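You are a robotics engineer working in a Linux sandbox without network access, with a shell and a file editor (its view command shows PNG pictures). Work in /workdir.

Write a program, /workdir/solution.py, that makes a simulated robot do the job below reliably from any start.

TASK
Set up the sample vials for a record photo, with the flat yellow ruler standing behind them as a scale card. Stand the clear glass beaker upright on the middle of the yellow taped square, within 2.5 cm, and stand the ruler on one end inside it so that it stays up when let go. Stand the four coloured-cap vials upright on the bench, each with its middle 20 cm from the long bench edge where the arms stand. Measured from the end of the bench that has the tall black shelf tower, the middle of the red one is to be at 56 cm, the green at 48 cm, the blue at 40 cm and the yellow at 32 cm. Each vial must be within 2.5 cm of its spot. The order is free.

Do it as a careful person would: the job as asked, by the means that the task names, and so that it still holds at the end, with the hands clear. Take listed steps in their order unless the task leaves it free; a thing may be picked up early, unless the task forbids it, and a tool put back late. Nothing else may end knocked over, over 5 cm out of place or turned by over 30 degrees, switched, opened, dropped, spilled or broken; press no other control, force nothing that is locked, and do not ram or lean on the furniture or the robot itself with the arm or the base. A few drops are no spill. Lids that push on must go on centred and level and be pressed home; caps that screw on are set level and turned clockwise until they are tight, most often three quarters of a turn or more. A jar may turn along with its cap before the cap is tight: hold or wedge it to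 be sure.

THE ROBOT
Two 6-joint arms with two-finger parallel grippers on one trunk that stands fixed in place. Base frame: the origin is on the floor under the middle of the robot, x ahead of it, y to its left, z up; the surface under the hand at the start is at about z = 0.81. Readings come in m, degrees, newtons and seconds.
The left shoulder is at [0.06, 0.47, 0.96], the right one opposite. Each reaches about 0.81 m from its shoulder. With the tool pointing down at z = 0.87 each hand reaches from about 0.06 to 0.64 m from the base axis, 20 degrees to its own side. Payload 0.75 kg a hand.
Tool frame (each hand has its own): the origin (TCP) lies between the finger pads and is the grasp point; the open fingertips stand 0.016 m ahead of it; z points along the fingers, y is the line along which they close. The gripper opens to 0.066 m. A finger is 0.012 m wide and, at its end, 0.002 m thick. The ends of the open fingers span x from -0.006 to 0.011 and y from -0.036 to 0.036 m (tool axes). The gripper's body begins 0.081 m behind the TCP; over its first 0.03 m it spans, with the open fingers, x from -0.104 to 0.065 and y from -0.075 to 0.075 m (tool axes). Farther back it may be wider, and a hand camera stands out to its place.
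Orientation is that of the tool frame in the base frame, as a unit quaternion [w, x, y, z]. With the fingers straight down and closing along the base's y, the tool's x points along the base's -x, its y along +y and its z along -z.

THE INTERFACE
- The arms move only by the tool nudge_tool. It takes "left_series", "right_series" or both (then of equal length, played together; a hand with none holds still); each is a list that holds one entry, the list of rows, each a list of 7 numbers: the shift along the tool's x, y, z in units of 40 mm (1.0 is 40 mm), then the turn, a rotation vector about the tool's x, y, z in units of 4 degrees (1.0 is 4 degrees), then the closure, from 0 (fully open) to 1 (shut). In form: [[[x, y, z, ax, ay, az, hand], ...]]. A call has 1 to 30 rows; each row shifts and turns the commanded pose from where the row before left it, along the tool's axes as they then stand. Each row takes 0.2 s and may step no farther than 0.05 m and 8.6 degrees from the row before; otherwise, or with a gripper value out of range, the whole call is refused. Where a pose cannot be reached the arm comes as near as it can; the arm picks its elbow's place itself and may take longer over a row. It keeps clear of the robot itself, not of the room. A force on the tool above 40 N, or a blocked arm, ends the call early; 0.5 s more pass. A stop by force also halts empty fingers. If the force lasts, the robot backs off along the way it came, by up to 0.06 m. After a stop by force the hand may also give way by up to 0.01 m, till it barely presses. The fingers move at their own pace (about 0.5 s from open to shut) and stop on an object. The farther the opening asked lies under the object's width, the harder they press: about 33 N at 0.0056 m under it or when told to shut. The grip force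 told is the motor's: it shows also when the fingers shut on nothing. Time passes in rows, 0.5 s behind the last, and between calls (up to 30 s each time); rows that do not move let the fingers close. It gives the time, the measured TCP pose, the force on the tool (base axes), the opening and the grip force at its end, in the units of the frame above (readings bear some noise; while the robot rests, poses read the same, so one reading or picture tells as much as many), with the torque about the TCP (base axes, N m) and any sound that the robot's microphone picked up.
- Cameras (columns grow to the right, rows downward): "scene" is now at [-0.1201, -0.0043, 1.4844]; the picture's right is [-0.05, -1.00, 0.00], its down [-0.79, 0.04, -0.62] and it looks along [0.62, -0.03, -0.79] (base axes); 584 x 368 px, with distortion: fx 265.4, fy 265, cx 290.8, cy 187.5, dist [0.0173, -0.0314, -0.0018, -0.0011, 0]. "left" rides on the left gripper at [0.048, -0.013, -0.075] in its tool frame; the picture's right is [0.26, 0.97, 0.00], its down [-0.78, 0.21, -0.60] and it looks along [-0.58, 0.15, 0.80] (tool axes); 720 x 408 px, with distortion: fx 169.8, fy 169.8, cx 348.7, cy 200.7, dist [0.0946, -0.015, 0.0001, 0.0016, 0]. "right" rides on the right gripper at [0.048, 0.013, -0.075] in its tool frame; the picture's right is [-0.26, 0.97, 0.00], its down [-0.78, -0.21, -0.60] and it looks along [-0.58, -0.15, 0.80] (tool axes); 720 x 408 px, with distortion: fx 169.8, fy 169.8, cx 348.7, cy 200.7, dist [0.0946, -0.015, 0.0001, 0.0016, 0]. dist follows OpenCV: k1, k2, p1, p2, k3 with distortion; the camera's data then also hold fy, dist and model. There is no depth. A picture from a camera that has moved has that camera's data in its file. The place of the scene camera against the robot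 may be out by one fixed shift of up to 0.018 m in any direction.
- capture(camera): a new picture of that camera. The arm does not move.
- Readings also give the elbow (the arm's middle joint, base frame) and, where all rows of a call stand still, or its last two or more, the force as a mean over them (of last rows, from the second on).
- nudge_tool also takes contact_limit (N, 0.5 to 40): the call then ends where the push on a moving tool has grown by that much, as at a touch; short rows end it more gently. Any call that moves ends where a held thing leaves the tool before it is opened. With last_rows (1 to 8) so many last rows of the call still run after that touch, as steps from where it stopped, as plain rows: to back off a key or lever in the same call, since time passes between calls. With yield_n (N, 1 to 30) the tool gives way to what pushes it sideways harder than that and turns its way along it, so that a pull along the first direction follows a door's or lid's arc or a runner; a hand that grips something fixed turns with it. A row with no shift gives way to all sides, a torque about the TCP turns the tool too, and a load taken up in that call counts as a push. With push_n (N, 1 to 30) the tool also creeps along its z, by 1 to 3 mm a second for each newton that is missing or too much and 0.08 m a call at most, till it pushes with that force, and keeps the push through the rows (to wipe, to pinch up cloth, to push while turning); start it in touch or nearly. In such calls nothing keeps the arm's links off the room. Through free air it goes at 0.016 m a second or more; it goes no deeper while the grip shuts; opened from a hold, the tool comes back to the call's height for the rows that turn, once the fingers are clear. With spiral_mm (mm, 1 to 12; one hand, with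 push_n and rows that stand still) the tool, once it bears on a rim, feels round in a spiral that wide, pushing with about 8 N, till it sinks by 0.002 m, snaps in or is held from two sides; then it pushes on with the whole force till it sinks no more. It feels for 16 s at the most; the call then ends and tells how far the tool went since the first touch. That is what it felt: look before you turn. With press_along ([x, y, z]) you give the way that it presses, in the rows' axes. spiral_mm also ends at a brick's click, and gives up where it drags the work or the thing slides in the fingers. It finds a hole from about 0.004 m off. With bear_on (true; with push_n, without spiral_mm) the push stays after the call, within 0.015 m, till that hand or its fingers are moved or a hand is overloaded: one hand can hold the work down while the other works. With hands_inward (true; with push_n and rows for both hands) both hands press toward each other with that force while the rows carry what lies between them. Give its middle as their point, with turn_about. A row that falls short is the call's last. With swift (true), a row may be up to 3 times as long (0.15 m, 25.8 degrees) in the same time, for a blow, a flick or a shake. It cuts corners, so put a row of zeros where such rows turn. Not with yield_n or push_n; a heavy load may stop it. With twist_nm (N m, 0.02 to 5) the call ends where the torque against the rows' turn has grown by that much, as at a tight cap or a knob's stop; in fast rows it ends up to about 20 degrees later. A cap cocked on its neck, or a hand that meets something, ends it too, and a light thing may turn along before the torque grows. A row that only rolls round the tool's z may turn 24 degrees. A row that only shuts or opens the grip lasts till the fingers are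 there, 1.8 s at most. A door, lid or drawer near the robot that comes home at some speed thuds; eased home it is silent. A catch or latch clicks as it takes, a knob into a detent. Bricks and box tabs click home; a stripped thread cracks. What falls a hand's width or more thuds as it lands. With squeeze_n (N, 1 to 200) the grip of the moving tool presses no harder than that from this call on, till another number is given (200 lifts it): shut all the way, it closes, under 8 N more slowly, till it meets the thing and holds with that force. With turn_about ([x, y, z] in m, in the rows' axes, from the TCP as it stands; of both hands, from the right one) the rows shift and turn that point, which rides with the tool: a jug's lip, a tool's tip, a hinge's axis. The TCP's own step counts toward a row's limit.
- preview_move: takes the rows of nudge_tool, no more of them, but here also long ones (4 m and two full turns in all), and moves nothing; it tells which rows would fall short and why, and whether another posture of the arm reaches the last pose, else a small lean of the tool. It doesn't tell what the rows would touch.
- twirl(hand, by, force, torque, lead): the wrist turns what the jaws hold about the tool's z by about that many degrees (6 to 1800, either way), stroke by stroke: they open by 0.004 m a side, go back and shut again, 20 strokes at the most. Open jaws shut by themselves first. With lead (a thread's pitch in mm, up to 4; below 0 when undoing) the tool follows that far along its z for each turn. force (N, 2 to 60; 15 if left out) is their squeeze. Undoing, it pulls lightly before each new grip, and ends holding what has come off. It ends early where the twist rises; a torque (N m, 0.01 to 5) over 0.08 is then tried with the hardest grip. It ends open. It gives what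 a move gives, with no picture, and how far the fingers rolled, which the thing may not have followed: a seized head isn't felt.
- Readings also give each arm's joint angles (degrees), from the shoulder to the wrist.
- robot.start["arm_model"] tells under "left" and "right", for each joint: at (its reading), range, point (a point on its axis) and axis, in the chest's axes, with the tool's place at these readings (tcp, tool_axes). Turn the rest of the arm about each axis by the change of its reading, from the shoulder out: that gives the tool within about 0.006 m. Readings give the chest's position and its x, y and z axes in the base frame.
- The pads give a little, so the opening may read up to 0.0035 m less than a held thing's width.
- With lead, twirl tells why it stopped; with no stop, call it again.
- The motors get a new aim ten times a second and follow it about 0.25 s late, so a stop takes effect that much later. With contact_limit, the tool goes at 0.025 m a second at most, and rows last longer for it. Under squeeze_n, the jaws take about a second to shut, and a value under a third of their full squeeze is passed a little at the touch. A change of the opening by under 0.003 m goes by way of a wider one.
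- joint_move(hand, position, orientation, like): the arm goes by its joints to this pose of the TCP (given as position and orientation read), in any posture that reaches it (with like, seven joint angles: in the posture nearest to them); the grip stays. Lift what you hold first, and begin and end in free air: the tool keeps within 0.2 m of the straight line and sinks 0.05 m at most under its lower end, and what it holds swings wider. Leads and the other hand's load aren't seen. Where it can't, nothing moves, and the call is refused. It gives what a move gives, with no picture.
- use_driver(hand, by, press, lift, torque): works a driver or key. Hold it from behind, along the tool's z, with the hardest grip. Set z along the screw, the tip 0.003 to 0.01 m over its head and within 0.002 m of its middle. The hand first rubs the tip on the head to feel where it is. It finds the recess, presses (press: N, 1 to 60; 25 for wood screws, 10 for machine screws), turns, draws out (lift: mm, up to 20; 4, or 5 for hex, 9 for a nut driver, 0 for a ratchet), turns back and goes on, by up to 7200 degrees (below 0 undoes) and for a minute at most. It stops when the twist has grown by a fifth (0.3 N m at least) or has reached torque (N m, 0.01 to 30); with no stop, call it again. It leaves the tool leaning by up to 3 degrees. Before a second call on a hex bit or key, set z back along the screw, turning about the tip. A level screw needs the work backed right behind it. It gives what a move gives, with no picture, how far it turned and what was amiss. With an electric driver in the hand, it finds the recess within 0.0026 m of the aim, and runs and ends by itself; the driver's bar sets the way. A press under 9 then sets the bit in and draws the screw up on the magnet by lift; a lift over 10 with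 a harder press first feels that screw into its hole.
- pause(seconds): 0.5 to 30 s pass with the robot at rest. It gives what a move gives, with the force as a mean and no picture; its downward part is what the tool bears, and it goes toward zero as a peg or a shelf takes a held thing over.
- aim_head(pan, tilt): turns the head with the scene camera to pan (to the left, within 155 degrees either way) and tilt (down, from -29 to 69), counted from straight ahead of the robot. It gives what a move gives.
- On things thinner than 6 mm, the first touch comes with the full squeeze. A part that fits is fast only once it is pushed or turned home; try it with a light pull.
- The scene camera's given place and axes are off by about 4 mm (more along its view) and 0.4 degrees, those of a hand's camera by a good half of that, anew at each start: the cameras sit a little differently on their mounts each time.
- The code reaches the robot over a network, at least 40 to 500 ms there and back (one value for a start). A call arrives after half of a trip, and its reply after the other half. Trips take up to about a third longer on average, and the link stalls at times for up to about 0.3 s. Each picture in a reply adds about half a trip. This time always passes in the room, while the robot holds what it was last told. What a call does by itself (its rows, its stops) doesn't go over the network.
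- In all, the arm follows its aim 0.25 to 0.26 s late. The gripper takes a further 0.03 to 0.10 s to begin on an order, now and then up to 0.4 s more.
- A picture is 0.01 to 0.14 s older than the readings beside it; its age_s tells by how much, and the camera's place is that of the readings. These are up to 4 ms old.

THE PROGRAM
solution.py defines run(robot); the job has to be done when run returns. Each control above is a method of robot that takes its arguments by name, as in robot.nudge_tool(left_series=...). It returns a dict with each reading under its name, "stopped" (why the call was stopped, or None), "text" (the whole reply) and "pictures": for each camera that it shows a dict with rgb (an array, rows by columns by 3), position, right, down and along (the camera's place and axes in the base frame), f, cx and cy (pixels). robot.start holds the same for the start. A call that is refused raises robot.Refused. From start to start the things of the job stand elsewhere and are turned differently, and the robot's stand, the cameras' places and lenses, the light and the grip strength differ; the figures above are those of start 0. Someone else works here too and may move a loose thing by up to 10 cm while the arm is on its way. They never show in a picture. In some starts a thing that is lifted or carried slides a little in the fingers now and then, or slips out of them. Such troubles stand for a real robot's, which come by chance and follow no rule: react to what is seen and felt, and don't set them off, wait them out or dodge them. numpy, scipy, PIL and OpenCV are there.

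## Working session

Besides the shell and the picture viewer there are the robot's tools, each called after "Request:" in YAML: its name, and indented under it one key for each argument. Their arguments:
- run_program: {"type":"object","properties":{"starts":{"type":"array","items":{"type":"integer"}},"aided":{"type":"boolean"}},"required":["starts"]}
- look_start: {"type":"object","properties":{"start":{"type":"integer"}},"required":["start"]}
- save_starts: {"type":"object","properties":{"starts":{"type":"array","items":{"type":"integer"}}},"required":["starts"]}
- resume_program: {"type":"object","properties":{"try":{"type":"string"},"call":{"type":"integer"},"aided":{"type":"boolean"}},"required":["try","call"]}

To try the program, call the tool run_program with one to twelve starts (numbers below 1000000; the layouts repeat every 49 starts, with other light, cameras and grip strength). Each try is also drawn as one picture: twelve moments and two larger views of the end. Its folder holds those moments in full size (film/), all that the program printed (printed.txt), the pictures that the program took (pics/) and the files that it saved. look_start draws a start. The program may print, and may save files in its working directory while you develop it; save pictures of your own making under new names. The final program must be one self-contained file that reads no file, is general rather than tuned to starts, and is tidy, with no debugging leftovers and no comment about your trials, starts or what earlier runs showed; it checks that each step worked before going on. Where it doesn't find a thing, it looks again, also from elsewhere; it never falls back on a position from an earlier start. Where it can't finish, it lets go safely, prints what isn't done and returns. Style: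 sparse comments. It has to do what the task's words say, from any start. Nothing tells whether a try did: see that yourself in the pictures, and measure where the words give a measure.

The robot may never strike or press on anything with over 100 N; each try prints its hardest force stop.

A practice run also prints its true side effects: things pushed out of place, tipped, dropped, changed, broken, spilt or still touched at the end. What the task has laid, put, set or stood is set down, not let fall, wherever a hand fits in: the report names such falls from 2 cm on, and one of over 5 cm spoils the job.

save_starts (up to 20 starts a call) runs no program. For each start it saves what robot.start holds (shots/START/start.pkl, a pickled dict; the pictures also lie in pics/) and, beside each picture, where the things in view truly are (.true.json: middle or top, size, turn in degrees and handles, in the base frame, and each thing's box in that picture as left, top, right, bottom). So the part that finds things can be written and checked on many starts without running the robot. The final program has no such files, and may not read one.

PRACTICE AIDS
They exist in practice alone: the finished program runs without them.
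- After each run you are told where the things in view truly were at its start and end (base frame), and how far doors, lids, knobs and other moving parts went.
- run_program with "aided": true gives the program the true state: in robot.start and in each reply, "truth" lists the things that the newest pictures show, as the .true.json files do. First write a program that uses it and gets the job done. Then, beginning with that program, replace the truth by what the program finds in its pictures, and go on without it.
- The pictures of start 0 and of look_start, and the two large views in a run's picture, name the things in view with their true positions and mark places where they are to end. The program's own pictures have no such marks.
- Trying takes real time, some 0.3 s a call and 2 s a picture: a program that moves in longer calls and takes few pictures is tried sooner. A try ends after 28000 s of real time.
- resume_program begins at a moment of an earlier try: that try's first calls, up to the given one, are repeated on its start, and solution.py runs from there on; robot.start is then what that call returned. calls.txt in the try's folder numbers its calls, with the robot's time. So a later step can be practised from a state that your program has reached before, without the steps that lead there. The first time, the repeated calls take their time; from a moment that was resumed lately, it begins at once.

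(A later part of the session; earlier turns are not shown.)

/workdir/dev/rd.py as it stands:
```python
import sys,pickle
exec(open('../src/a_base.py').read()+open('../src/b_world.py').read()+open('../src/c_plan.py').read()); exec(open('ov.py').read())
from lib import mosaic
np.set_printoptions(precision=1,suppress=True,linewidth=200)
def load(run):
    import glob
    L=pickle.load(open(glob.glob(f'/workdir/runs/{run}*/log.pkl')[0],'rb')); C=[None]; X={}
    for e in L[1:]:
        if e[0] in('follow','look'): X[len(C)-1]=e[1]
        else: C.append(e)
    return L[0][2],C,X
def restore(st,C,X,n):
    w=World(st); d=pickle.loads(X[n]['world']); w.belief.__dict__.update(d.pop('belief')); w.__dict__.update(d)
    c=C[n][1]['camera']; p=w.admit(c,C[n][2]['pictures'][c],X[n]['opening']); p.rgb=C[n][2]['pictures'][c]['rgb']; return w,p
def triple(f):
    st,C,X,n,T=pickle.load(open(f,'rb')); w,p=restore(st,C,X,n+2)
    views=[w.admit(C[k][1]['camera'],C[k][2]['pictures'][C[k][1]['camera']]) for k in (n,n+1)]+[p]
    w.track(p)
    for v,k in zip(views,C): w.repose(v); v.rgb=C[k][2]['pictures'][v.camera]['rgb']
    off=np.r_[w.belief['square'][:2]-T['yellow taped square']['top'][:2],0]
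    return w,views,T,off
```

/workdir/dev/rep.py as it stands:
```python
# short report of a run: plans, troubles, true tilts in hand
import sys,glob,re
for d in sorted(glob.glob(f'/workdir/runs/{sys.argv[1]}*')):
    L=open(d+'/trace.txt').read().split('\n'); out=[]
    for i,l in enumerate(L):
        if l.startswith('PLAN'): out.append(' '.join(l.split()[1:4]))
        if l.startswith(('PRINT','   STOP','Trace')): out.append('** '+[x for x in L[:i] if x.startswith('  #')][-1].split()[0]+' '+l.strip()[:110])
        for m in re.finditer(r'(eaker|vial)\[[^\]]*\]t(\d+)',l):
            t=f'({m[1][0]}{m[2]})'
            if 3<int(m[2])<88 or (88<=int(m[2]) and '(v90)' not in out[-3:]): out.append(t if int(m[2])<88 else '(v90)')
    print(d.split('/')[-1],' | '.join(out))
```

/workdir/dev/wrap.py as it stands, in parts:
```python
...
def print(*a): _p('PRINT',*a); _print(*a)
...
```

Request:
run_program:
  starts: [59,63,65,98,99,100,101,102]
  aided: true

```text
start 59: the program ran to its end; ended at 334 s after 155 calls; force stops 0; side effects: none; picture: runs/022_start59/film.png
truly, at the start (base frame, m): sample vial middle [0.386, 0.19, 0.833], turned -63.0 degrees; black bench top [0.588, 0.165, 0.81], turned -90.0 degrees; sample vial middle [0.467, 0.155, 0.833], turned -49.0 degrees; lab beaker middle [0.553, -0.153, 0.857], turned -179.0 degrees; yellow taped square top [0.542, -0.01, 0.81], turned -90.0 degrees; ruler middle [0.321, 0.059, 0.811], turned 92.0 degrees; sample vial middle [0.367, -0.282, 0.833], turned -25.0 degrees; sample vial middle [0.434, -0.265, 0.833], turned 99.0 degrees; microplate lid middle [0.542, 0.104, 0.823], turned -90.0 degrees; microplate middle [0.542, 0.104, 0.817], turned -90.0 degrees; vial rack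 middle [0.555, 0.274, 0.824], turned -90.0 degrees
truly, at the end (base frame, m): sample vial middle [0.438, 0.112, 0.833], turned -66.0 degrees; black bench top [0.588, 0.165, 0.81], turned -90.0 degrees; sample vial middle [0.433, 0.035, 0.833], turned -73.0 degrees; lab beaker middle [0.542, -0.016, 0.857], turned -179.0 degrees; yellow taped square top [0.542, -0.01, 0.81], turned -90.0 degrees; ruler middle [0.587, -0.042, 0.95], turned 150.0 degrees; sample vial middle [0.439, -0.042, 0.833], turned 28.0 degrees; sample vial middle [0.437, -0.124, 0.833], turned 112.0 degrees; microplate middle [0.55, 0.449, 0.817], turned -88.0 degrees; vial rack middle [0.555, 0.274, 0.824], turned -90.0 degrees; twenty gram test weight middle [0.55, 0.59, 0.827], turned -90.0 degrees; fifty gram test weight middle [0.55, 0.621, 0.831], turned -90.0 degrees; test weight stand middle [0.55, 0.624, 0.818], turned -90.0 degrees; hundred gram test weight middle [0.55, 0.656, 0.835], turned -90.0 degrees
truly, parts that move: front clamp jaw slides from -1 (shut) to 3 (open) mm: -1.1 at the start, -1.1 to -1.1 on the way, -1.1 at the end; rear clamp jaw slides from -1 (shut) to 3 (open) mm: -1.1 at the start, -1.1 to -1.1 on the way, -1.1 at the end; clamp valve turns from 0 (shut) to 90 (open) degrees: 0 at the start, 0 to 0 on the way, 0 at the end; air pump switch turns from 0 (shut) to 90 (open) degrees: 0 at the start, 0 to 0 on the way, 0 at the end
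everything is in place

start 63: the program ran to its end; ended at 351 s after 157 calls; force stops 0; side effects: none; picture: runs/022_start63/film.png
truly, at the start (base frame, m): sample vial middle [0.424, 0.185, 0.833], turned 17.0 degrees; black bench top [0.588, 0.165, 0.81], turned -90.0 degrees; sample vial middle [0.487, 0.149, 0.833], turned 153.0 degrees; lab beaker middle [0.601, -0.265, 0.857], turned 146.0 degrees; yellow taped square top [0.542, -0.01, 0.81], turned -90.0 degrees; ruler middle [0.328, 0.019, 0.811], turned -105.0 degrees; sample vial middle [0.385, -0.295, 0.833], turned 115.0 degrees; sample vial middle [0.458, -0.267, 0.833], turned -27.0 degrees; microplate lid middle [0.585, 0.14, 0.823], turned -90.0 degrees; microplate middle [0.585, 0.14, 0.817], turned -90.0 degrees
truly, at the end (base frame, m): sample vial middle [0.437, 0.114, 0.833], turned 12.0 degrees; black bench top [0.588, 0.165, 0.81], turned -90.0 degrees; sample vial middle [0.437, 0.034, 0.833], turned 141.0 degrees; lab beaker middle [0.541, -0.016, 0.857], turned 152.0 degrees; yellow taped square top [0.542, -0.01, 0.81], turned -90.0 degrees; ruler middle [0.586, 0.006, 0.951], turned -154.0 degrees; sample vial middle [0.436, -0.046, 0.833], turned 147.0 degrees; sample vial middle [0.436, -0.123, 0.833], turned -11.0 degrees; microplate middle [0.593, 0.485, 0.817], turned -88.0 degrees; vial rack middle [0.598, 0.31, 0.824], turned -90.0 degrees; twenty gram test weight middle [0.593, 0.626, 0.827], turned -90.0 degrees
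truly, parts that move: front clamp jaw slides from -1 (shut) to 3 (open) mm: -1.1 at the start, -1.1 to -1.1 on the way, -1.1 at the end; rear clamp jaw slides from -1 (shut) to 3 (open) mm: -1.1 at the start, -1.1 to -1.1 on the way, -1.1 at the end; clamp valve turns from 0 (shut) to 90 (open) degrees: 0 at the start, 0 to 0 on the way, 0 at the end; emergency stop slides from 0 (shut) to 6 (open) mm: 0 at the start, 0 to 0 on the way, 0 at the end; air pump switch turns from 0 (shut) to 90 (open) degrees: 0 at the start, 0 to 0 on the way, 0 at the end
everything is in place

start 65: the program ran to its end; ended at 336 s after 157 calls; force stops 0; side effects: none; picture: runs/022_start65/film.png
truly, at the start (base frame, m): sample vial middle [0.391, 0.291, 0.833], turned -92.0 degrees; black bench top [0.588, 0.215, 0.81], turned -90.0 degrees; sample vial middle [0.476, 0.267, 0.833], turned -78.0 degrees; lab beaker middle [0.519, -0.028, 0.857], turned 124.0 degrees; yellow taped square top [0.542, 0.04, 0.81], turned -90.0 degrees; ruler middle [0.318, 0.029, 0.811], turned -63.0 degrees; sample vial middle [0.364, -0.141, 0.833], turned -29.0 degrees; sample vial middle [0.444, -0.163, 0.833], turned -139.0 degrees; microplate lid middle [0.569, 0.19, 0.823], turned -90.0 degrees; microplate middle [0.569, 0.19, 0.817], turned -90.0 degrees
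truly, at the end (base frame, m): sample vial middle [0.438, 0.164, 0.833], turned -116.0 degrees; black bench top [0.588, 0.215, 0.81], turned -90.0 degrees; sample vial middle [0.44, 0.085, 0.833], turned -98.0 degrees; lab beaker middle [0.546, 0.035, 0.857], turned 141.0 degrees; yellow taped square top [0.542, 0.04, 0.81], turned -90.0 degrees; ruler middle [0.594, 0.022, 0.951], turned -15.0 degrees; sample vial middle [0.439, 0.004, 0.833], turned 1.0 degrees; sample vial middle [0.44, -0.074, 0.833], turned -131.0 degrees; vial rack middle [0.582, 0.36, 0.824], turned -90.0 degrees; microplate middle [0.577, 0.535, 0.817], turned -88.0 degrees; microplate lid middle [0.569, 0.19, 0.823], turned -90.0 degrees; microplate middle [0.569, 0.19, 0.817], turned -90.0 degrees
truly, parts that move: front clamp jaw slides from -1 (shut) to 3 (open) mm: -1.1 at the start, -1.1 to -1.1 on the way, -1.1 at the end; rear clamp jaw slides from -1 (shut) to 3 (open) mm: -1.1 at the start, -1.1 to -1.1 on the way, -1.1 at the end; clamp valve turns from 0 (shut) to 90 (open) degrees: 0 at the start, 0 to 0 on the way, 0 at the end; air pump switch turns from 0 (shut) to 90 (open) degrees: 0 at the start, 0 to 0 on the way, 0 at the end; emergency stop slides from 0 (shut) to 6 (open) mm: 0 at the start, 0 to 0 on the way, 0 at the end
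everything is in place

start 98: the program ran to its end; ended at 307 s after 154 calls; force stops 0; side effects: none; picture: runs/022_start98/film.png
truly, at the start (base frame, m): sample vial middle [0.427, 0.199, 0.833], turned -168.0 degrees; black bench top [0.588, 0.115, 0.81], turned -90.0 degrees; sample vial middle [0.516, 0.15, 0.833], turned -90.0 degrees; lab beaker middle [0.651, -0.142, 0.857], turned 162.0 degrees; yellow taped square top [0.542, -0.06, 0.81], turned -90.0 degrees; ruler middle [0.388, -0.049, 0.811], turned 92.0 degrees; sample vial middle [0.455, -0.294, 0.833], turned 142.0 degrees; sample vial middle [0.501, -0.275, 0.833], turned -62.0 degrees; microplate lid middle [0.608, 0.09, 0.823], turned -90.0 degrees; microplate middle [0.608, 0.09, 0.817], turned -90.0 degrees
truly, at the end (base frame, m): sample vial middle [0.435, 0.06, 0.833], turned -178.0 degrees; black bench top [0.588, 0.115, 0.81], turned -90.0 degrees; sample vial middle [0.433, -0.015, 0.833], turned -69.0 degrees; lab beaker middle [0.544, -0.06, 0.857], turned -167.0 degrees; yellow taped square top [0.542, -0.06, 0.81], turned -90.0 degrees; ruler middle [0.592, -0.047, 0.951], turned 15.0 degrees; sample vial middle [0.438, -0.096, 0.833], turned 164.0 degrees; sample vial middle [0.439, -0.176, 0.833], turned -47.0 degrees; microplate middle [0.615, 0.435, 0.817], turned -89.0 degrees; vial rack middle [0.621, 0.26, 0.824], turned -90.0 degrees; twenty gram test weight middle [0.616, 0.576, 0.827], turned -90.0 degrees; fifty gram test weight middle [0.616, 0.607, 0.831], turned -90.0 degrees
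truly, parts that move: front clamp jaw slides from -1 (shut) to 3 (open) mm: -1.1 at the start, -1.1 to -1.1 on the way, -1.1 at the end; rear clamp jaw slides from -1 (shut) to 3 (open) mm: -1.1 at the start, -1.1 to -1.1 on the way, -1.1 at the end; clamp valve turns from 0 (shut) to 90 (open) degrees: 0 at the start, 0 to 0 on the way, 0 at the end; emergency stop slides from 0 (shut) to 6 (open) mm: 0 at the start, 0 to 0 on the way, 0 at the end; air pump switch turns from 0 (shut) to 90 (open) degrees: 0 at the start, 0 to 0 on the way, 0 at the end
everything is in place

start 99: the program ran to its end; ended at 315 s after 152 calls; force stops 0; side effects: none; picture: runs/022_start99/film.png
truly, at the start (base frame, m): sample vial middle [0.429, 0.205, 0.833], turned -17.0 degrees; black bench top [0.588, 0.165, 0.81], turned -90.0 degrees; sample vial middle [0.518, 0.198, 0.833], turned -54.0 degrees; lab beaker middle [0.576, -0.223, 0.857], turned -51.0 degrees; yellow taped square top [0.542, -0.01, 0.81], turned -90.0 degrees; ruler middle [0.342, 0.014, 0.811], turned 100.0 degrees; sample vial middle [0.407, -0.262, 0.833], turned -69.0 degrees; sample vial middle [0.482, -0.233, 0.833], turned -28.0 degrees; microplate lid middle [0.602, 0.14, 0.823], turned -90.0 degrees; microplate middle [0.602, 0.14, 0.817], turned -90.0 degrees
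truly, at the end (base frame, m): sample vial middle [0.434, 0.113, 0.833], turned -25.0 degrees; black bench top [0.588, 0.165, 0.81], turned -90.0 degrees; sample vial middle [0.436, 0.035, 0.833], turned -85.0 degrees; lab beaker middle [0.54, -0.014, 0.857], turned -47.0 degrees; yellow taped square top [0.542, -0.01, 0.81], turned -90.0 degrees; ruler middle [0.588, -0.035, 0.952], turned 157.0 degrees; sample vial middle [0.433, -0.042, 0.833], turned -52.0 degrees; sample vial middle [0.437, -0.12, 0.833], turned -14.0 degrees; microplate middle [0.61, 0.485, 0.817], turned -88.0 degrees; vial rack middle [0.615, 0.31, 0.824], turned -90.0 degrees; twenty gram test weight middle [0.61, 0.626, 0.827], turned -90.0 degrees
truly, parts that move: front clamp jaw slides from -1 (shut) to 3 (open) mm: -1.1 at the start, -1.1 to -1.1 on the way, -1.1 at the end; rear clamp jaw slides from -1 (shut) to 3 (open) mm: -1.1 at the start, -1.1 to -1.1 on the way, -1.1 at the end; clamp valve turns from 0 (shut) to 90 (open) degrees: 0 at the start, 0 to 0 on the way, 0 at the end; emergency stop slides from 0 (shut) to 6 (open) mm: 0 at the start, 0 to 0 on the way, 0 at the end; air pump switch turns from 0 (shut) to 90 (open) degrees: 0 at the start, 0 to 0 on the way, 0 at the end
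everything is in place

start 100: the program ran to its end; ended at 382 s after 166 calls; force stops 0; side effects: none; picture: runs/022_start100/film.png
truly, at the start (base frame, m): sample vial middle [0.354, 0.255, 0.833], turned 163.0 degrees; black bench top [0.588, 0.215, 0.81], turned -90.0 degrees; sample vial middle [0.446, 0.254, 0.833], turned -156.0 degrees; lab beaker middle [0.506, -0.064, 0.857], turned 179.0 degrees; yellow taped square top [0.542, 0.04, 0.81], turned -90.0 degrees; ruler middle [0.301, 0.104, 0.811], turned -90.0 degrees; sample vial middle [0.335, -0.216, 0.833], turned 83.0 degrees; sample vial middle [0.424, -0.209, 0.833], turned -143.0 degrees; microplate lid middle [0.542, 0.153, 0.823], turned -90.0 degrees; microplate middle [0.542, 0.153, 0.817], turned -90.0 degrees; vial rack middle [0.555, 0.323, 0.824], turned -90.0 degrees
truly, at the end (base frame, m): sample vial middle [0.437, 0.162, 0.833], turned 136.0 degrees; black bench top [0.588, 0.215, 0.81], turned -90.0 degrees; sample vial middle [0.434, 0.083, 0.833], turned -172.0 degrees; lab beaker middle [0.552, 0.04, 0.857], turned -155.0 degrees; yellow taped square top [0.542, 0.04, 0.81], turned -90.0 degrees; ruler middle [0.601, 0.026, 0.951], turned -16.0 degrees; sample vial middle [0.436, 0.002, 0.833], turned 117.0 degrees; sample vial middle [0.439, -0.076, 0.833], turned -132.0 degrees; vial rack middle [0.555, 0.323, 0.824], turned -90.0 degrees; microplate middle [0.55, 0.498, 0.817], turned -88.0 degrees; twenty gram test weight middle [0.55, 0.639, 0.827], turned -90.0 degrees; microplate lid middle [0.542, 0.153, 0.823], turned -90.0 degrees; fifty gram test weight middle [0.55, 0.67, 0.831], turned -90.0 degrees; microplate middle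 [0.542, 0.153, 0.817], turned -90.0 degrees; test weight stand middle [0.55, 0.673, 0.818], turned -90.0 degrees
truly, parts that move: front clamp jaw slides from -1 (shut) to 3 (open) mm: -1.1 at the start, -1.1 to -1.1 on the way, -1.1 at the end; rear clamp jaw slides from -1 (shut) to 3 (open) mm: -1.1 at the start, -1.1 to -1.1 on the way, -1.1 at the end; clamp valve turns from 0 (shut) to 90 (open) degrees: 0 at the start, 0 to 0 on the way, 0 at the end; air pump switch turns from 0 (shut) to 90 (open) degrees: 0 at the start, 0 to 0 on the way, 0 at the end; emergency stop slides from 0 (shut) to 6 (open) mm: 0 at the start, 0 to 0 on the way, 0 at the end
ruler: it is not where it was
everything is in place

start 101: the program ran to its end; ended at 330 s after 151 calls; force stops 0; side effects: none; picture: runs/022_start101/film.png
truly, at the start (base frame, m): sample vial middle [0.472, 0.241, 0.833], turned 31.0 degrees; black bench top [0.638, 0.165, 0.81], turned -90.0 degrees; sample vial middle [0.554, 0.215, 0.833], turned 8.0 degrees; lab beaker middle [0.699, -0.184, 0.857], turned -77.0 degrees; yellow taped square top [0.592, -0.01, 0.81], turned -90.0 degrees; ruler middle [0.38, -0.007, 0.811], turned -83.0 degrees; sample vial middle [0.453, -0.269, 0.833], turned -53.0 degrees; sample vial middle [0.525, -0.264, 0.833], turned -60.0 degrees; hundred gram test weight middle [0.657, 0.692, 0.835], turned -90.0 degrees; fifty gram test weight middle [0.657, 0.657, 0.831], turned -90.0 degrees; twenty gram test weight middle [0.657, 0.626, 0.827], turned -90.0 degrees; test weight stand middle [0.657, 0.66, 0.818], turned -90.0 degrees
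truly, at the end (base frame, m): sample vial middle [0.465, 0.115, 0.833], turned 17.0 degrees; black bench top [0.638, 0.165, 0.81], turned -90.0 degrees; sample vial middle [0.461, 0.034, 0.833], turned -13.0 degrees; lab beaker middle [0.785, -0.181, 0.857], turned -75.0 degrees; yellow taped square top [0.592, -0.01, 0.81], turned -90.0 degrees; ruler middle [0.38, -0.007, 0.811], turned -83.0 degrees; sample vial middle [0.458, -0.043, 0.833], turned -10.0 degrees; sample vial middle [0.451, -0.124, 0.833], turned -40.0 degrees; microplate middle [0.657, 0.485, 0.817], turned -88.0 degrees
truly, parts that move: front clamp jaw slides from -1 (shut) to 3 (open) mm: -1.1 at the start, -1.1 to -1.1 on the way, -1.1 at the end; rear clamp jaw slides from -1 (shut) to 3 (open) mm: -1.1 at the start, -1.1 to -1.1 on the way, -1.1 at the end; clamp valve turns from 0 (shut) to 90 (open) degrees: 0 at the start, 0 to 0 on the way, 0 at the end; air pump switch turns from 0 (shut) to 90 (open) degrees: 0 at the start, 0 to 0 on the way, 0 at the end; emergency stop slides from 0 (shut) to 6 (open) mm: 0 at the start, 0 to 0 on the way, 0 at the end; shaker heat dial turns from -60 (shut) to 60 (open) degrees: -60 at the start, -60 to -60 on the way, -60 at the end
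beaker: it is not where it was
not in place: beaker, ruler

start 102: the program ran to its end; ended at 302 s after 154 calls; force stops 0; side effects: none; picture: runs/022_start102/film.png
truly, at the start (base frame, m): sample vial middle [0.427, 0.249, 0.833], turned -91.0 degrees; black bench top [0.588, 0.165, 0.81], turned -90.0 degrees; sample vial middle [0.507, 0.209, 0.833], turned -56.0 degrees; lab beaker middle [0.637, -0.193, 0.857], turned -141.0 degrees; yellow taped square top [0.542, -0.01, 0.81], turned -90.0 degrees; ruler middle [0.349, -0.081, 0.811], turned 91.0 degrees; sample vial middle [0.394, -0.225, 0.833], turned 134.0 degrees; sample vial middle [0.482, -0.214, 0.833], turned -26.0 degrees; microplate lid middle [0.594, 0.14, 0.823], turned -90.0 degrees; microplate middle [0.594, 0.14, 0.817], turned -90.0 degrees
truly, at the end (base frame, m): sample vial middle [0.437, 0.109, 0.833], turned -104.0 degrees; black bench top [0.588, 0.165, 0.81], turned -90.0 degrees; sample vial middle [0.436, 0.032, 0.833], turned -87.0 degrees; lab beaker middle [0.542, -0.011, 0.857], turned -118.0 degrees; yellow taped square top [0.542, -0.01, 0.81], turned -90.0 degrees; ruler middle [0.588, 0.012, 0.951], turned 27.0 degrees; sample vial middle [0.435, -0.045, 0.833], turned 146.0 degrees; sample vial middle [0.436, -0.124, 0.833], turned -15.0 degrees; microplate middle [0.602, 0.485, 0.817], turned -88.0 degrees; vial rack middle [0.607, 0.31, 0.824], turned -90.0 degrees; twenty gram test weight middle [0.602, 0.626, 0.827], turned -90.0 degrees
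truly, parts that move: front clamp jaw slides from -1 (shut) to 3 (open) mm: -1.1 at the start, -1.1 to -1.1 on the way, -1.1 at the end; rear clamp jaw slides from -1 (shut) to 3 (open) mm: -1.1 at the start, -1.1 to -1.1 on the way, -1.1 at the end; clamp valve turns from 0 (shut) to 90 (open) degrees: 0 at the start, 0 to 0 on the way, 0 at the end; air pump switch turns from 0 (shut) to 90 (open) degrees: 0 at the start, 0 to 0 on the way, 0 at the end; emergency stop slides from 0 (shut) to 6 (open) mm: 0 at the start, 0 to 0 on the way, 0 at the end
everything is in place
```

```bash
cd /workdir/dev; python3 rep.py 022; grep -n "SURVEY\|PLAN\|PRINT" ../runs/022_start101/trace.txt | cut -c1-260; head -40 ../runs/022_start101/trace.txt | cut -c1-200; ls ../runs/022_start101 | head -30
```

```text
022_start100 be:l c6.1 t56 | (e9) | ru:l c1.3 t4 | ** #38 PRINT ruler: it is not where it was | ru:l c2.1 t8 | bl:r c0.6 t35 | ye:r c0.0 t20 | gr:l c0.0 t20 | re:l c0.1 t20 | NONE | ** #166 PRINT everything is in place
022_start101 be:r c11.1 t56 | ** #14 PRINT beaker: it is not where it was | bl:r c0.2 t28 | ye:r c0.0 t20 | gr:l c0.3 t28 | re:l c0.0 t20 | NONE | NONE | NONE | NONE | ** #151 PRINT not in place: beaker, ruler
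022_start102 be:r c4.3 t56 | ru:r c2.2 t4 | bl:r c0.2 t20 | ye:r c0.0 t20 | gr:l c0.1 t28 | re:l c0.0 t20 | NONE | ** #154 PRINT everything is in place
022_start59 be:r c4.2 t50 | ru:l c2.7 t4 | bl:r c0.3 t28 | ye:r c0.0 t20 | gr:l c0.2 t28 | re:l c0.0 t20 | NONE | ** #155 PRINT everything is in place
022_start63 be:r c3.8 t50 | ru:r c3.4 t8 | bl:r c0.2 t20 | ye:r c0.0 t20 | gr:l c0.1 t28 | re:l c0.0 t20 | NONE | ** #157 PRINT everything is in place
022_start65 be:l c5.2 t56 | (e4) | ru:l c1.6 t4 | bl:r c0.6 t35 | ye:r c0.0 t20 | gr:l c0.0 t20 | re:l c0.1 t20 | NONE | ** #157 PRINT everything is in place
022_start98 be:r c4.4 t50 | (e11) | ru:r c2.0 t4 | bl:r c0.0 t20 | ye:r c0.0 t20 | gr:l c0.6 t35 | re:l c0.0 t20 | NONE | ** #154 PRINT everything is in place
022_start99 be:r c4.1 t50 | ru:l c3.6 t8 | bl:r c0.3 t20 | ye:r c0.0 t20 | gr:l c0.1 t28 | re:l c0.0 t20 | NONE | ** #152 PRINT everything is in place
13:SURVEY t=6 bea[ 715. -188.] ben[ 260. -443.] blu[ 466. -272.] gre[565. 214.] red[482. 240.] rul[391.  -9. 812.] squ[605. -12.] yel[ 538. -268.] ruler [97.1 -0.   0. ] benchyaw -1.6
25:SURVEY t=6 bea[ 710. -192.] ben[ 243. -441.] blu[ 459. -273.] gre[560. 212.] red[478. 238.] rul[386.  -9. 812.] squ[600. -14.] yel[ 532. -269.] ruler [96.8  0.   0. ] benchyaw -2.6
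26:PLAN be:r c11.1 t56 y9 r543 y9 r543
36:PRINT beaker: it is not where it was
50:SURVEY t=47 bea[ 801. -191.] ben[ 240. -440.] blu[ 459. -273.] gre[561. 212.] red[478. 238.] rul[386. -10. 811.] squ[601. -15.] yel[ 532. -270.] ruler [96.8 -0.   0. ] benchyaw -2.9
51:PLAN bl:r c0.2 t28 y-24 r364 y0 r487
83:SURVEY t=96 bea[ 799. -192.] ben[ 236. -439.] blu[462. -47.] gre[561. 211.] red[478. 238.] rul[384. -10. 811.] squ[599. -15.] yel[ 529. -270.] ruler [96.5 -0.   0. ] benchyaw -3.2
84:PLAN ye:r c0.0 t20 y0 r446 y0 r456
118:SURVEY t=147 bea[ 797. -193.] ben[ 236. -438.] blu[462. -48.] gre[561. 211.] red[478. 237.] rul[384. -10. 811.] squ[599. -16.] yel[ 454. -128.] ruler [96.3 -0.   0. ] benchyaw -3.3
119:PLAN gr:l c0.3 t28 y0 r472 y0 r504
151:SURVEY t=195 bea[ 797. -194.] ben[ 236. -439.] blu[462. -48.] gre[465.  30.] red[479. 236.] rul[384. -11. 812.] squ[598. -17.] yel[ 454. -129.] ruler [96.3 -0.   0. ] benchyaw -3.3
152:PLAN re:l c0.0 t20 y0 r416 y0 r480
184:SURVEY t=241 bea[ 797. -194.] ben[ 236. -439.] blu[462. -48.] gre[465.  30.] red[469. 110.] rul[384. -11. 812.] squ[598. -17.] yel[ 455. -129.] ruler [96.3 -0.   0. ] benchyaw -3.3
185:PLAN NONE
197:SURVEY t=257 bea[ 799. -193.] ben[ 236. -439.] blu[461. -48.] gre[465.  30.] red[470. 110.] rul[384. -11. 811.] squ[598. -17.] yel[ 454. -129.] ruler [96.3  0.   0. ] benchyaw -3.3
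202:PLAN NONE
214:SURVEY t=284 bea[ 794. -196.] ben[ 236. -439.] blu[461. -48.] gre[465.  30.] red[470. 110.] rul[383. -11. 812.] squ[598. -17.] yel[ 454. -129.] ruler [95.9 -0.   0. ] benchyaw -3.3
219:PLAN NONE
231:SURVEY t=312 bea[ 795. -194.] ben[ 236. -439.] blu[461. -48.] gre[465.  30.] red[470. 110.] rul[384. -11. 811.] squ[598. -17.] yel[ 454. -129.] ruler [96.3 -0.   0. ] benchyaw -3.2
236:PLAN NONE
237:PRINT not in place: beaker, ruler
      T 
  #4 see scene sq1.0 ru1.0 re1.0 ye1.0 gr1.0 bl1.0
      T 
  #5 see right sq1.0 ru0.9 ye1.0 bl1.0
      T 
  #6 see left sq1.0 ru1.0 re1.0 ye1.0 gr1.0 bl1.0
  #4 see scene sq1.0 ru1.0 be1.0 re1.0 ye1.0 gr1.0 bl1.0
  #5 see right sq1.0 ru0.9 be0.4 ye1.0 bl1.0
  #6 see left sq1.0 ru1.0 be0.1 re1.0 ye1.0 gr1.0 bl1.0
  #4 see scene ru1.0
  #5 see right ru0.9
  #6 see left ru1.0
SURVEY t=6 bea[ 715. -188.] ben[ 260. -443.] blu[ 466. -272.] gre[565. 214.] red[482. 240.] rul[391.  -9. 812.] squ[605. -12.] yel[ 538. -268.] ruler [97.1 -0.   0. ] benchyaw -1.6
  #0 see left sq0.7 be0.0 re1.0 gr0.0
  #0 see right sq1.0 ru0.9 be0.2 ye1.0 bl1.0
      T 
  #7 see scene sq1.0 ru1.0 be0.9 re1.0 ye1.0 gr1.0 bl1.0
      T 
  #8 see right sq1.0 ru0.8 be0.6 ye1.0 bl1.0
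      T 
  #9 see left sq1.0 ru1.0 be0.1 re1.0 ye1.0 gr1.0 bl1.0
  #7 see scene ru1.0
  #8 see right ru0.8
  #9 see left ru1.0
SURVEY t=6 bea[ 710. -192.] ben[ 243. -441.] blu[ 459. -273.] gre[560. 212.] red[478. 238.] rul[386.  -9. 812.] squ[600. -14.] yel[ 532. -269.] ruler [96.8  0.   0. ] benchyaw -2.6
PLAN be:r c11.1 t56 y9 r543 y9 r543
  #10 r to [ 611. -222.  991.] err [-0.5 -0.3  0.8] rot 0.5 F [8. 3. 0.] w 66.3 (0.03,)
      T 
  #11 see right sq0.0 gr1.0
     beaker True [ 708.4 -189. ] score 0.39
  #12 r jaws 0.028 -> 28.1 0.1 [ 610.1 -221.8  995.8]
  #13 r to [ 691. -162.  961.] err [-1.1  0.6 -4.5] rot 0.8 F [-8. -2. -3.] w 28.1 (0.015,)
      T 
  #14 see right 
     beaker False [ 708.4 -189. ] score -0.07
PRINT beaker: it is not where it was
  #15 r jaws 0.0281 -> 28.1 0.0 [ 690.2 -161.   957.1]
  #16 r to [ 690. -161. 1012.] err [ 0.1 -0.2  1.7] rot 0.2 F [-3. -1. -2.] w 28.1 (0.008,)
  #17 r to [ 300. -410. 1070.] err [-1.5  0.4 -3.1] rot 0.3 F [ 1.  3. -5.] w 28.1 (0.03,)
  #19 r jaws 0.066 -> 66.1 0.1 [ 298.9 -410.6 1068.7]
calls.txt
film
film.png
log.pkl
ov004_scene.jpg
ov005_right.jpg
ov006_left.jpg
ov007_scene.jpg
ov008_right.jpg
ov009_left.jpg
ov011_right.jpg
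ov014_right.jpg
ov020_scene.jpg
ov021_right.jpg
ov022_left.jpg
ov024_right.jpg
ov027_right.jpg
ov030_right.jpg
ov034_right.jpg
ov042_scene.jpg
ov043_right.jpg
ov044_left.jpg
ov046_right.jpg
ov049_right.jpg
ov052_right.jpg
ov058_right.jpg
ov066_scene.jpg
ov067_right.jpg
ov068_left.jpg
ov070_left.jpg
```

View /workdir/runs/022_start101/film.png

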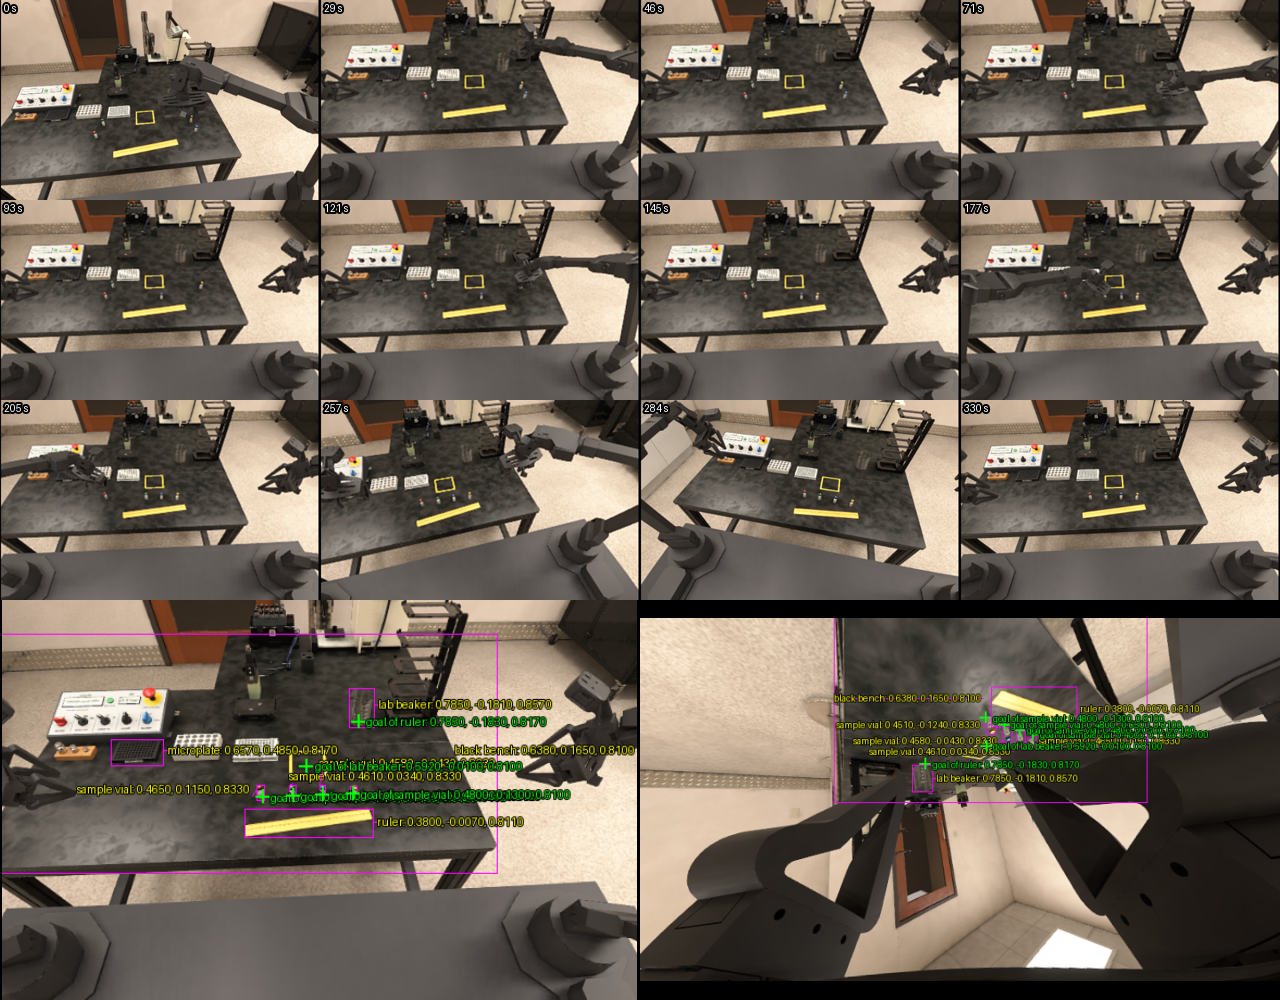

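```bash
cd /workdir/runs/022_start101; python3 -c "
import cv2,numpy as np
a=[cv2.imread(f) for f in ['ov004_scene.jpg','ov005_right.jpg','ov006_left.jpg','ov008_right.jpg']]
a=[cv2.resize(x,(960,560)) for x in a]
cv2.imwrite('/workdir/view/a.png',np.vstack([np.hstack(a[:2]),np.hstack(a[2:])]))"; ls /workdir/dev /workdir/sets; cat /workdir/dev/ov.py
```

```text
/workdir/dev:
a1.py
a2.py
b1.py
b2.py
b3.py
b4.py
b5.py
b6.py
b7.py
base.py
build.py
e1.py
e2.py
e3.py
e4.py
ed.py
fit1.py
g1.py
g10.py
g2.py
g3.py
g4.py
g5.py
g6.py
g7.py
g8.py
g9.py
kin.py
lib.py
mk.py
mo.py
ov.py
p1.py
p2.py
p3.py
pnp.py
r1.py
rd.py
rep.py
s1.py
t1.py
t2.py
t3.py
t4.py
t5.py
t6.py
t7.py
tab.py
wrap.py
x1.py
x2.py
x3.py
x4.py
z.py

/workdir/sets:
10_off.pkl
10_on.pkl
10_up.pkl
12_off.pkl
12_on.pkl
12_up.pkl
13_off.pkl
13_on.pkl
13_up.pkl
14_off.pkl
14_on.pkl
15_off.pkl
15_on.pkl
15_up.pkl
17_off.pkl
17_on.pkl
17_up.pkl
18_off.pkl
18_on.pkl
18_up.pkl
19_off.pkl
19_on.pkl
19_up.pkl
49_off.pkl
49_on.pkl
49_up.pkl
50_off.pkl
50_on.pkl
50_up.pkl
51_off.pkl
51_on.pkl
51_up.pkl
52_off.pkl
52_on.pkl
52_up.pkl
53_off.pkl
53_on.pkl
53_up.pkl
54_off.pkl
54_on.pkl
54_up.pkl
55_off.pkl
55_on.pkl
55_up.pkl
56_off.pkl
56_on.pkl
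56_up.pkl
57_off.pkl
57_on.pkl
57_up.pkl
58_off.pkl
58_on.pkl
58_up.pkl
59_off.pkl
59_on.pkl
59_up.pkl
5_off.pkl
60_off.pkl
60_on.pkl
60_up.pkl
61_off.pkl
61_on.pkl
61_up.pkl
63_off.pkl
63_on.pkl
63_up.pkl
65_off.pkl
65_on.pkl
65_up.pkl
67_off.pkl
67_on.pkl
67_up.pkl
8_off.pkl
8_on.pkl
8_up.pkl
9_off.pkl
9_on.pkl
9_up.pkl
def overlay(w,p,rgb,scale=3,names=None,crop=None):
    im=cv2.resize(np.ascontiguousarray(rgb),None,fx=scale,fy=scale,interpolation=cv2.INTER_CUBIC)
    def dots(P,c,r=1):
        for u,v in p.project(np.atleast_2d(P)):
            if u>-5e3: cv2.circle(im,(int(((u+.5)*scale-.5)*16),int(((v+.5)*scale-.5)*16)),int(r*16),c,-1,cv2.LINE_AA,4)
    for n in names or w.placed:
        if n in ('square','ruler','bench'): dots(w.outline(n,w.belief,p.position)[0],(255,0,0),1.5)
        elif n=='beaker':
            ring=heading(np.arange(24)*np.pi/12)*BEAKER_R
            for h in (0,BEAKER_H): dots(on_bench(w.belief[n],h)+ring,(0,255,255),1.2)
        elif n in HUES: dots(w.belief[n],(255,0,255),2)
    if p.camera!='scene':
        P,R=w.hand_pose(p.camera,p.joints)
        for s in (-1,1): dots(finger_points(p.opening,s).reshape(-1,3)@R.T+P,(0,255,0),1.2)
    if crop is not None:
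        c=p.project(np.array(crop[0]))*scale; im=cv2.getRectSubPix(im,crop[1],(float(c[0]),float(c[1])))
    return im
```

View /workdir/view/a.png

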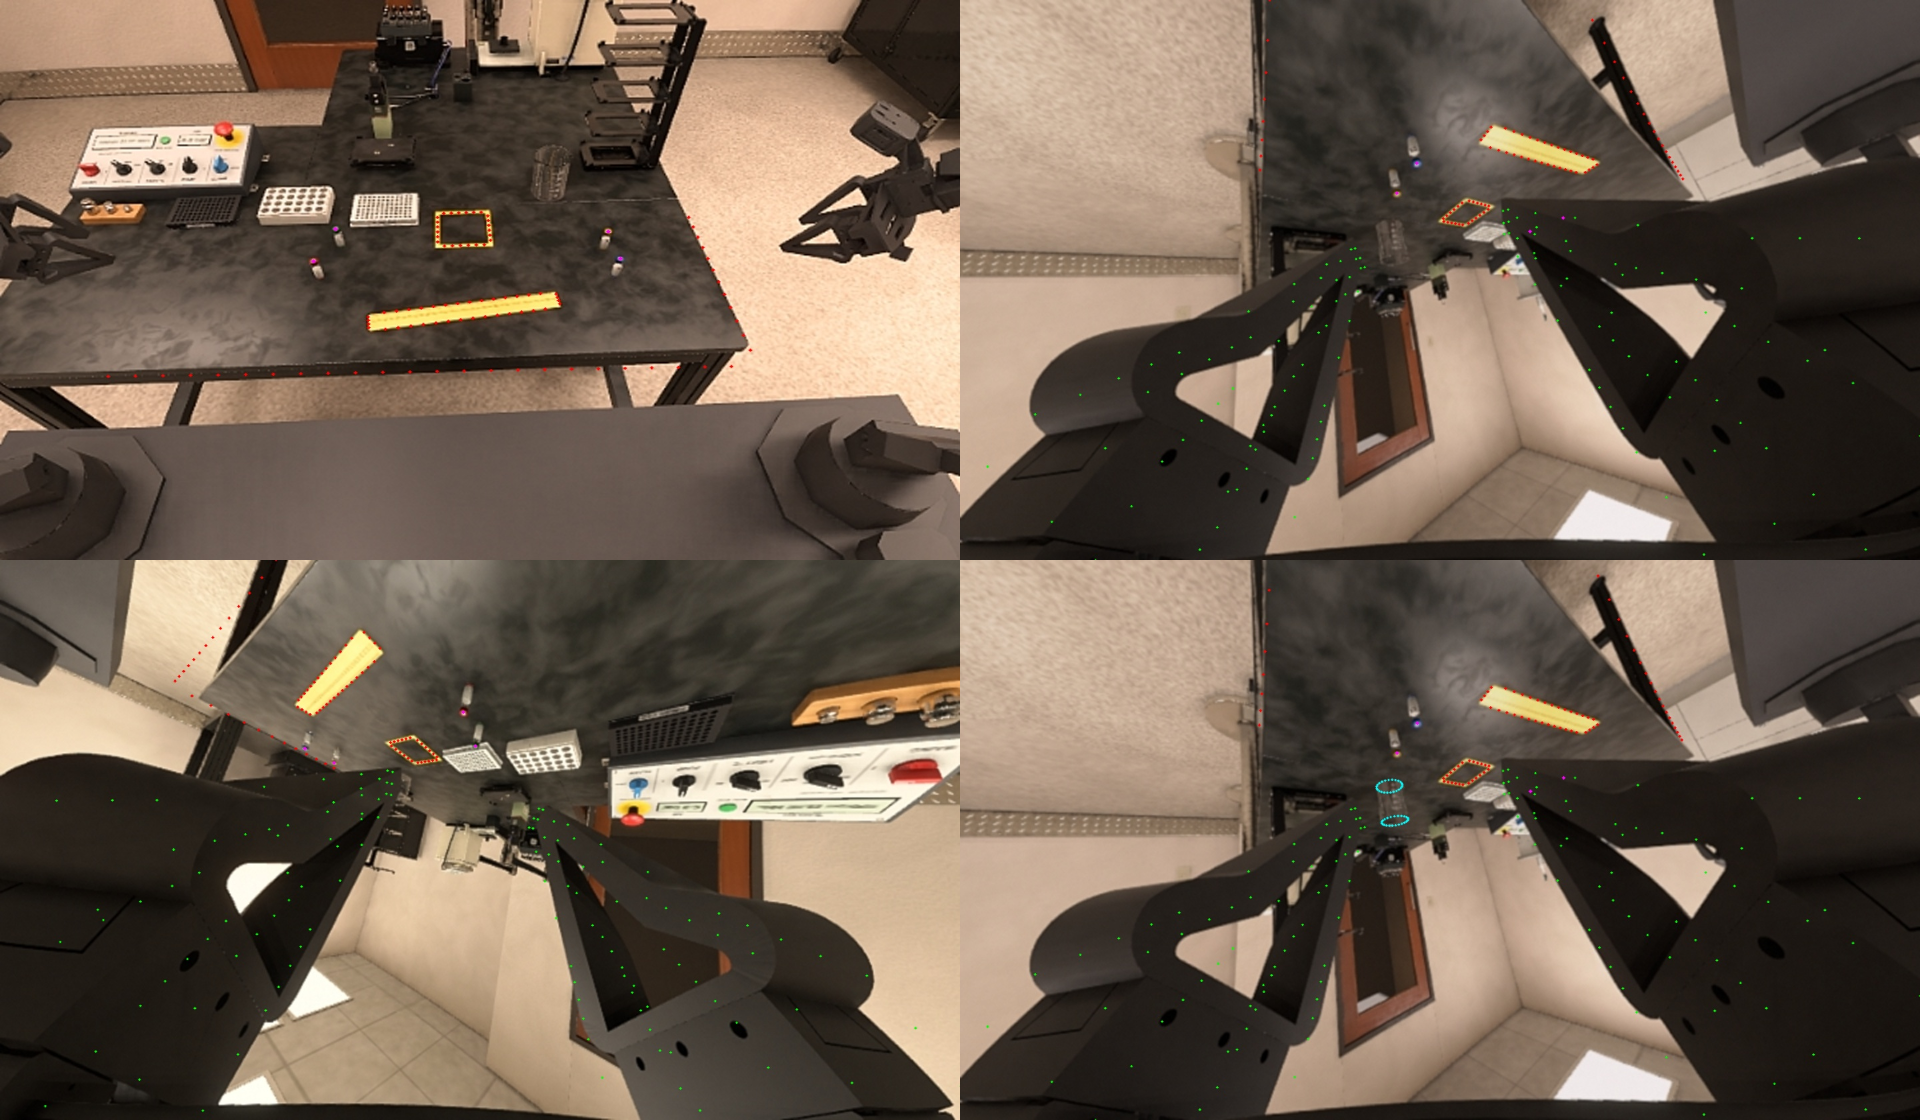

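```bash
cd /workdir; ls runs | tr '\n' ' '; du -sh runs; df -h . | tail -1; cat dev/lib.py; cat dev/b7.py | head -40; cat dev/mk.py
```

```text
010_start0 010_start11 010_start2 010_start5 011_start0 011_start11 011_start2 011_start5 012_start1 012_start16 012_start3 012_start4 012_start6 012_start7 013_start1 013_start5 014_start10 014_start12 014_start13 014_start14 014_start15 014_start17 014_start18 014_start19 014_start8 014_start9 015_start10 015_start14 015_start5 016_start12 016_start13 016_start14 016_start49 016_start50 016_start52 016_start54 016_start8 017_start51 017_start53 017_start55 017_start56 017_start58 017_start60 017_start63 017_start65 018_start58 019_start58 020_start58 021_start51 021_start57 021_start58 021_start59 021_start61 021_start63 021_start65 021_start67 022_start100 022_start101 022_start102 022_start59 022_start63 022_start65 022_start98 022_start99 4.6G	runs
/dev/vda        252G  6.4G   75G   8% /
import json,pickle,numpy as np,cv2
from scipy.spatial.transform import Rotation as Rot
from scipy.optimize import least_squares
class Cam:
    def __init__(s,p):
        s.p=np.array(p['position'],float); R=np.array([p['right'],p['down'],p['along']],float).T
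        u,_,v=np.linalg.svd(R); s.R=u@v
        s.K=np.array([[p['f'],0,p['cx']],[0,p.get('fy',p['f']),p['cy']],[0,0,1]],float); s.d=np.array(p['dist'],float); s.rgb=p.get('rgb')
    def proj(s,P):
        P=np.atleast_2d(np.array(P,float)); q=(P-s.p)@s.R
        x,y=q[:,0]/q[:,2],q[:,1]/q[:,2]; r2=x*x+y*y; k1,k2,p1,p2,k3=s.d
        g=1+k1*r2+k2*r2**2+k3*r2**3
        xd=x*g+2*p1*x*y+p2*(r2+2*x*x); yd=y*g+p1*(r2+2*y*y)+2*p2*x*y
        return np.c_[xd*s.K[0,0]+s.K[0,2],yd*s.K[1,1]+s.K[1,2]]
    def ray(s,uv):
        uv=np.atleast_2d(np.array(uv,float))
        n=cv2.undistortPointsIter(uv[:,None],s.K,s.d,None,None,(3,60,1e-8))[:,0]
        return np.c_[n,np.ones(len(n))]@s.R.T
    def plane(s,uv,z):
        r=s.ray(uv); return s.p+r*((z-s.p[2])/r[:,2])[:,None]
def load(s): return pickle.load(open(f'/workdir/shots/{s}/start.pkl','rb'))
def truth(s):
    T={}
    for c in ['scene','left','right']:
        for t in json.load(open(f'/workdir/shots/{s}/pics/000_{c}.true.json'))['things']:
            T[(t['name'],tuple(t.get('centre',t.get('top'))))]=t
    return list(T.values())
def ortho(c,z,x0,x1,y0,y1,res):
    xs=np.arange(x1,x0,-res); ys=np.arange(y1,y0,-res)
    X,Y=np.meshgrid(xs,ys,indexing='ij'); uv=c.proj(np.c_[X.ravel(),Y.ravel(),np.full(X.size,z)]).reshape(*X.shape,2).astype(np.float32)
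    return cv2.remap(c.rgb,uv[...,0],uv[...,1],cv2.INTER_CUBIC)
import itertools
def q2R(q): return Rot.from_quat([q[1],q[2],q[3],q[0]]).as_matrix()
def corners(t):
    c=np.array(t['centre']); s=np.array(t['size'])/2; R=Rot.from_euler('z',t['yaw'],degrees=True).as_matrix()
    if 'vial' in t['name']:
        a=np.linspace(0,6.28,16); return np.array([c+[s[1]*np.cos(b),s[1]*np.sin(b),k*s[2]] for b in a for k in (-1,1)])
    return np.array([c+R@(s*k) for k in itertools.product((-1,1),repeat=3)])
def mosaic(ims,cols,path,scale=1):
    h=max(i.shape[0] for i in ims); w=max(i.shape[1] for i in ims); rows=-(-len(ims)//cols)
    M=np.zeros((rows*h,cols*w,3),np.uint8)
    for k,i in enumerate(ims): M[k//cols*h:k//cols*h+i.shape[0],k%cols*w:k%cols*w+i.shape[1]]=i
    if scale!=1: M=cv2.resize(M,None,fx=scale,fy=scale,interpolation=cv2.INTER_AREA if scale<1 else cv2.INTER_CUBIC)
    cv2.imwrite('/workdir/view/'+path,M[...,::-1])
exec(open('rd.py').read()); import glob,time
_rs=ruler_score; rec=[]
def ruler_score(p,m,w): r=_rs(p,m,w); rec.append(r.max()); return r
for s in sorted({int(f.split('/')[-1].split('_')[0]) for f in glob.glob('../sets/*')}):
    out=[]
    for kind in ('off','on','up'):
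        try: w,views,T,off=triple(f'../sets/{s}_{kind}.pkl')
        except FileNotFoundError: continue
        rec.clear(); t=time.time(); w.find_ruler(views); t=time.time()-t
        fit=match_yellow(views[0],ruler_pattern,.18,np.radians(np.arange(0,180,3)))[1]
        e=np.linalg.norm(w.belief['ruler'][:3]-off-T['ruler']['centre'])*1e3
        o=f"{kind} fit {fit:.2f} lie {rec[0] if len(rec)>60 else 0:.2f} up {max(rec[-60:]):.2f} e{e:.0f}"+('' if w.ruler_stands()==(kind=='up') else ' WRONG')
        if kind=='up': w.find_beaker(views); o+=f" beaker {(w.belief['beaker']-off[:2]-T['lab beaker']['centre'][:2])*1e3}"
        if kind=='off': o+=' sq %.2f'%match_yellow(views[0],square_pattern,.1,np.radians(np.arange(-42,45,6)))[1]
        out.append(o)
    print(s,' | '.join(out),flush=True)
print(t)
# collects survey triples with the belief after them: the first full one, the first with the beaker on the square, the first with the ruler up
exec(open('rd.py').read()); import glob,os
os.makedirs('/workdir/sets',exist_ok=True)
for d in sorted(glob.glob('/workdir/runs/0[1-9][0-9]*')):
    r=d.split('/')[-1]; s=r.split('start')[1]
    if int(r[:3])<14 or not os.path.exists(d+'/log.pkl') or os.path.getsize(d+'/log.pkl')<1e6 or glob.glob(f'/workdir/sets/{s}_*'): continue
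    st,C,X=load(r); got={}
    for n in range(5,len(C)-2):
        if not all(C[n+k][0]=='capture' and C[n+k][1]['camera']==c for k,c in enumerate(('scene','right','left'))): continue
        T={t['name']:t for k in range(3) for t in C[n+k][2].get('truth') or []}
        if not {'lab beaker','ruler','yellow taped square'}<=set(T): continue
        on=np.linalg.norm(np.subtract(T['lab beaker']['centre'],T['yellow taped square']['top'])[:2])<.03
        kind='up' if T['ruler']['centre'][2]>.9 else 'on' if on else 'off'
        if kind not in got:
            got[kind]=1; pickle.dump((st,{n+k:C[n+k] for k in range(3)},{n+k:X[n+k] for k in range(3)},n,T),open(f'/workdir/sets/{s}_{kind}.pkl','wb'))
```

```bash
cd /workdir/dev; cat rd.py; cat > mk2.py <<'E'
# keeps the first calls of each logged run (prepare + first survey) for replays
import glob,os,pickle
os.makedirs('/workdir/heads',exist_ok=True)
for d in sorted(glob.glob('/workdir/runs/0[1-9][0-9]*')):
    r=d.split('/')[-1]; out=f'/workdir/heads/{r}.pkl'
    if os.path.exists(out) or not os.path.exists(d+'/log.pkl') or os.path.getsize(d+'/log.pkl')<1e6: continue
    L=[x for x in pickle.load(open(d+'/log.pkl','rb')) if x[0] not in('follow','look')]
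    if [x[0] for x in L[1:10]]!=['aim_head','joint_move','joint_move']+['capture']*6: print(r,[x[0] for x in L[1:10]]); continue
    pickle.dump(L[:10],open(out,'wb'))
E
python3 mk2.py; ls ../heads | wc -l
```

```text
import sys,pickle
exec(open('../src/a_base.py').read()+open('../src/b_world.py').read()+open('../src/c_plan.py').read()); exec(open('ov.py').read())
from lib import mosaic
np.set_printoptions(precision=1,suppress=True,linewidth=200)
def load(run):
    import glob
    L=pickle.load(open(glob.glob(f'/workdir/runs/{run}*/log.pkl')[0],'rb')); C=[None]; X={}
    for e in L[1:]:
        if e[0] in('follow','look'): X[len(C)-1]=e[1]
        else: C.append(e)
    return L[0][2],C,X
def restore(st,C,X,n):
    w=World(st); d=pickle.loads(X[n]['world']); w.belief.__dict__.update(d.pop('belief')); w.__dict__.update(d)
    c=C[n][1]['camera']; p=w.admit(c,C[n][2]['pictures'][c],X[n]['opening']); p.rgb=C[n][2]['pictures'][c]['rgb']; return w,p
def triple(f):
    st,C,X,n,T=pickle.load(open(f,'rb')); w,p=restore(st,C,X,n+2)
    views=[w.admit(C[k][1]['camera'],C[k][2]['pictures'][C[k][1]['camera']]) for k in (n,n+1)]+[p]
    w.track(p)
    for v,k in zip(views,C): w.repose(v); v.rgb=C[k][2]['pictures'][v.camera]['rgb']
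    off=np.r_[w.belief['square'][:2]-T['yellow taped square']['top'][:2],0]
    return w,views,T,off
010_start0 []
010_start11 []
010_start2 []
010_start5 []
42
```

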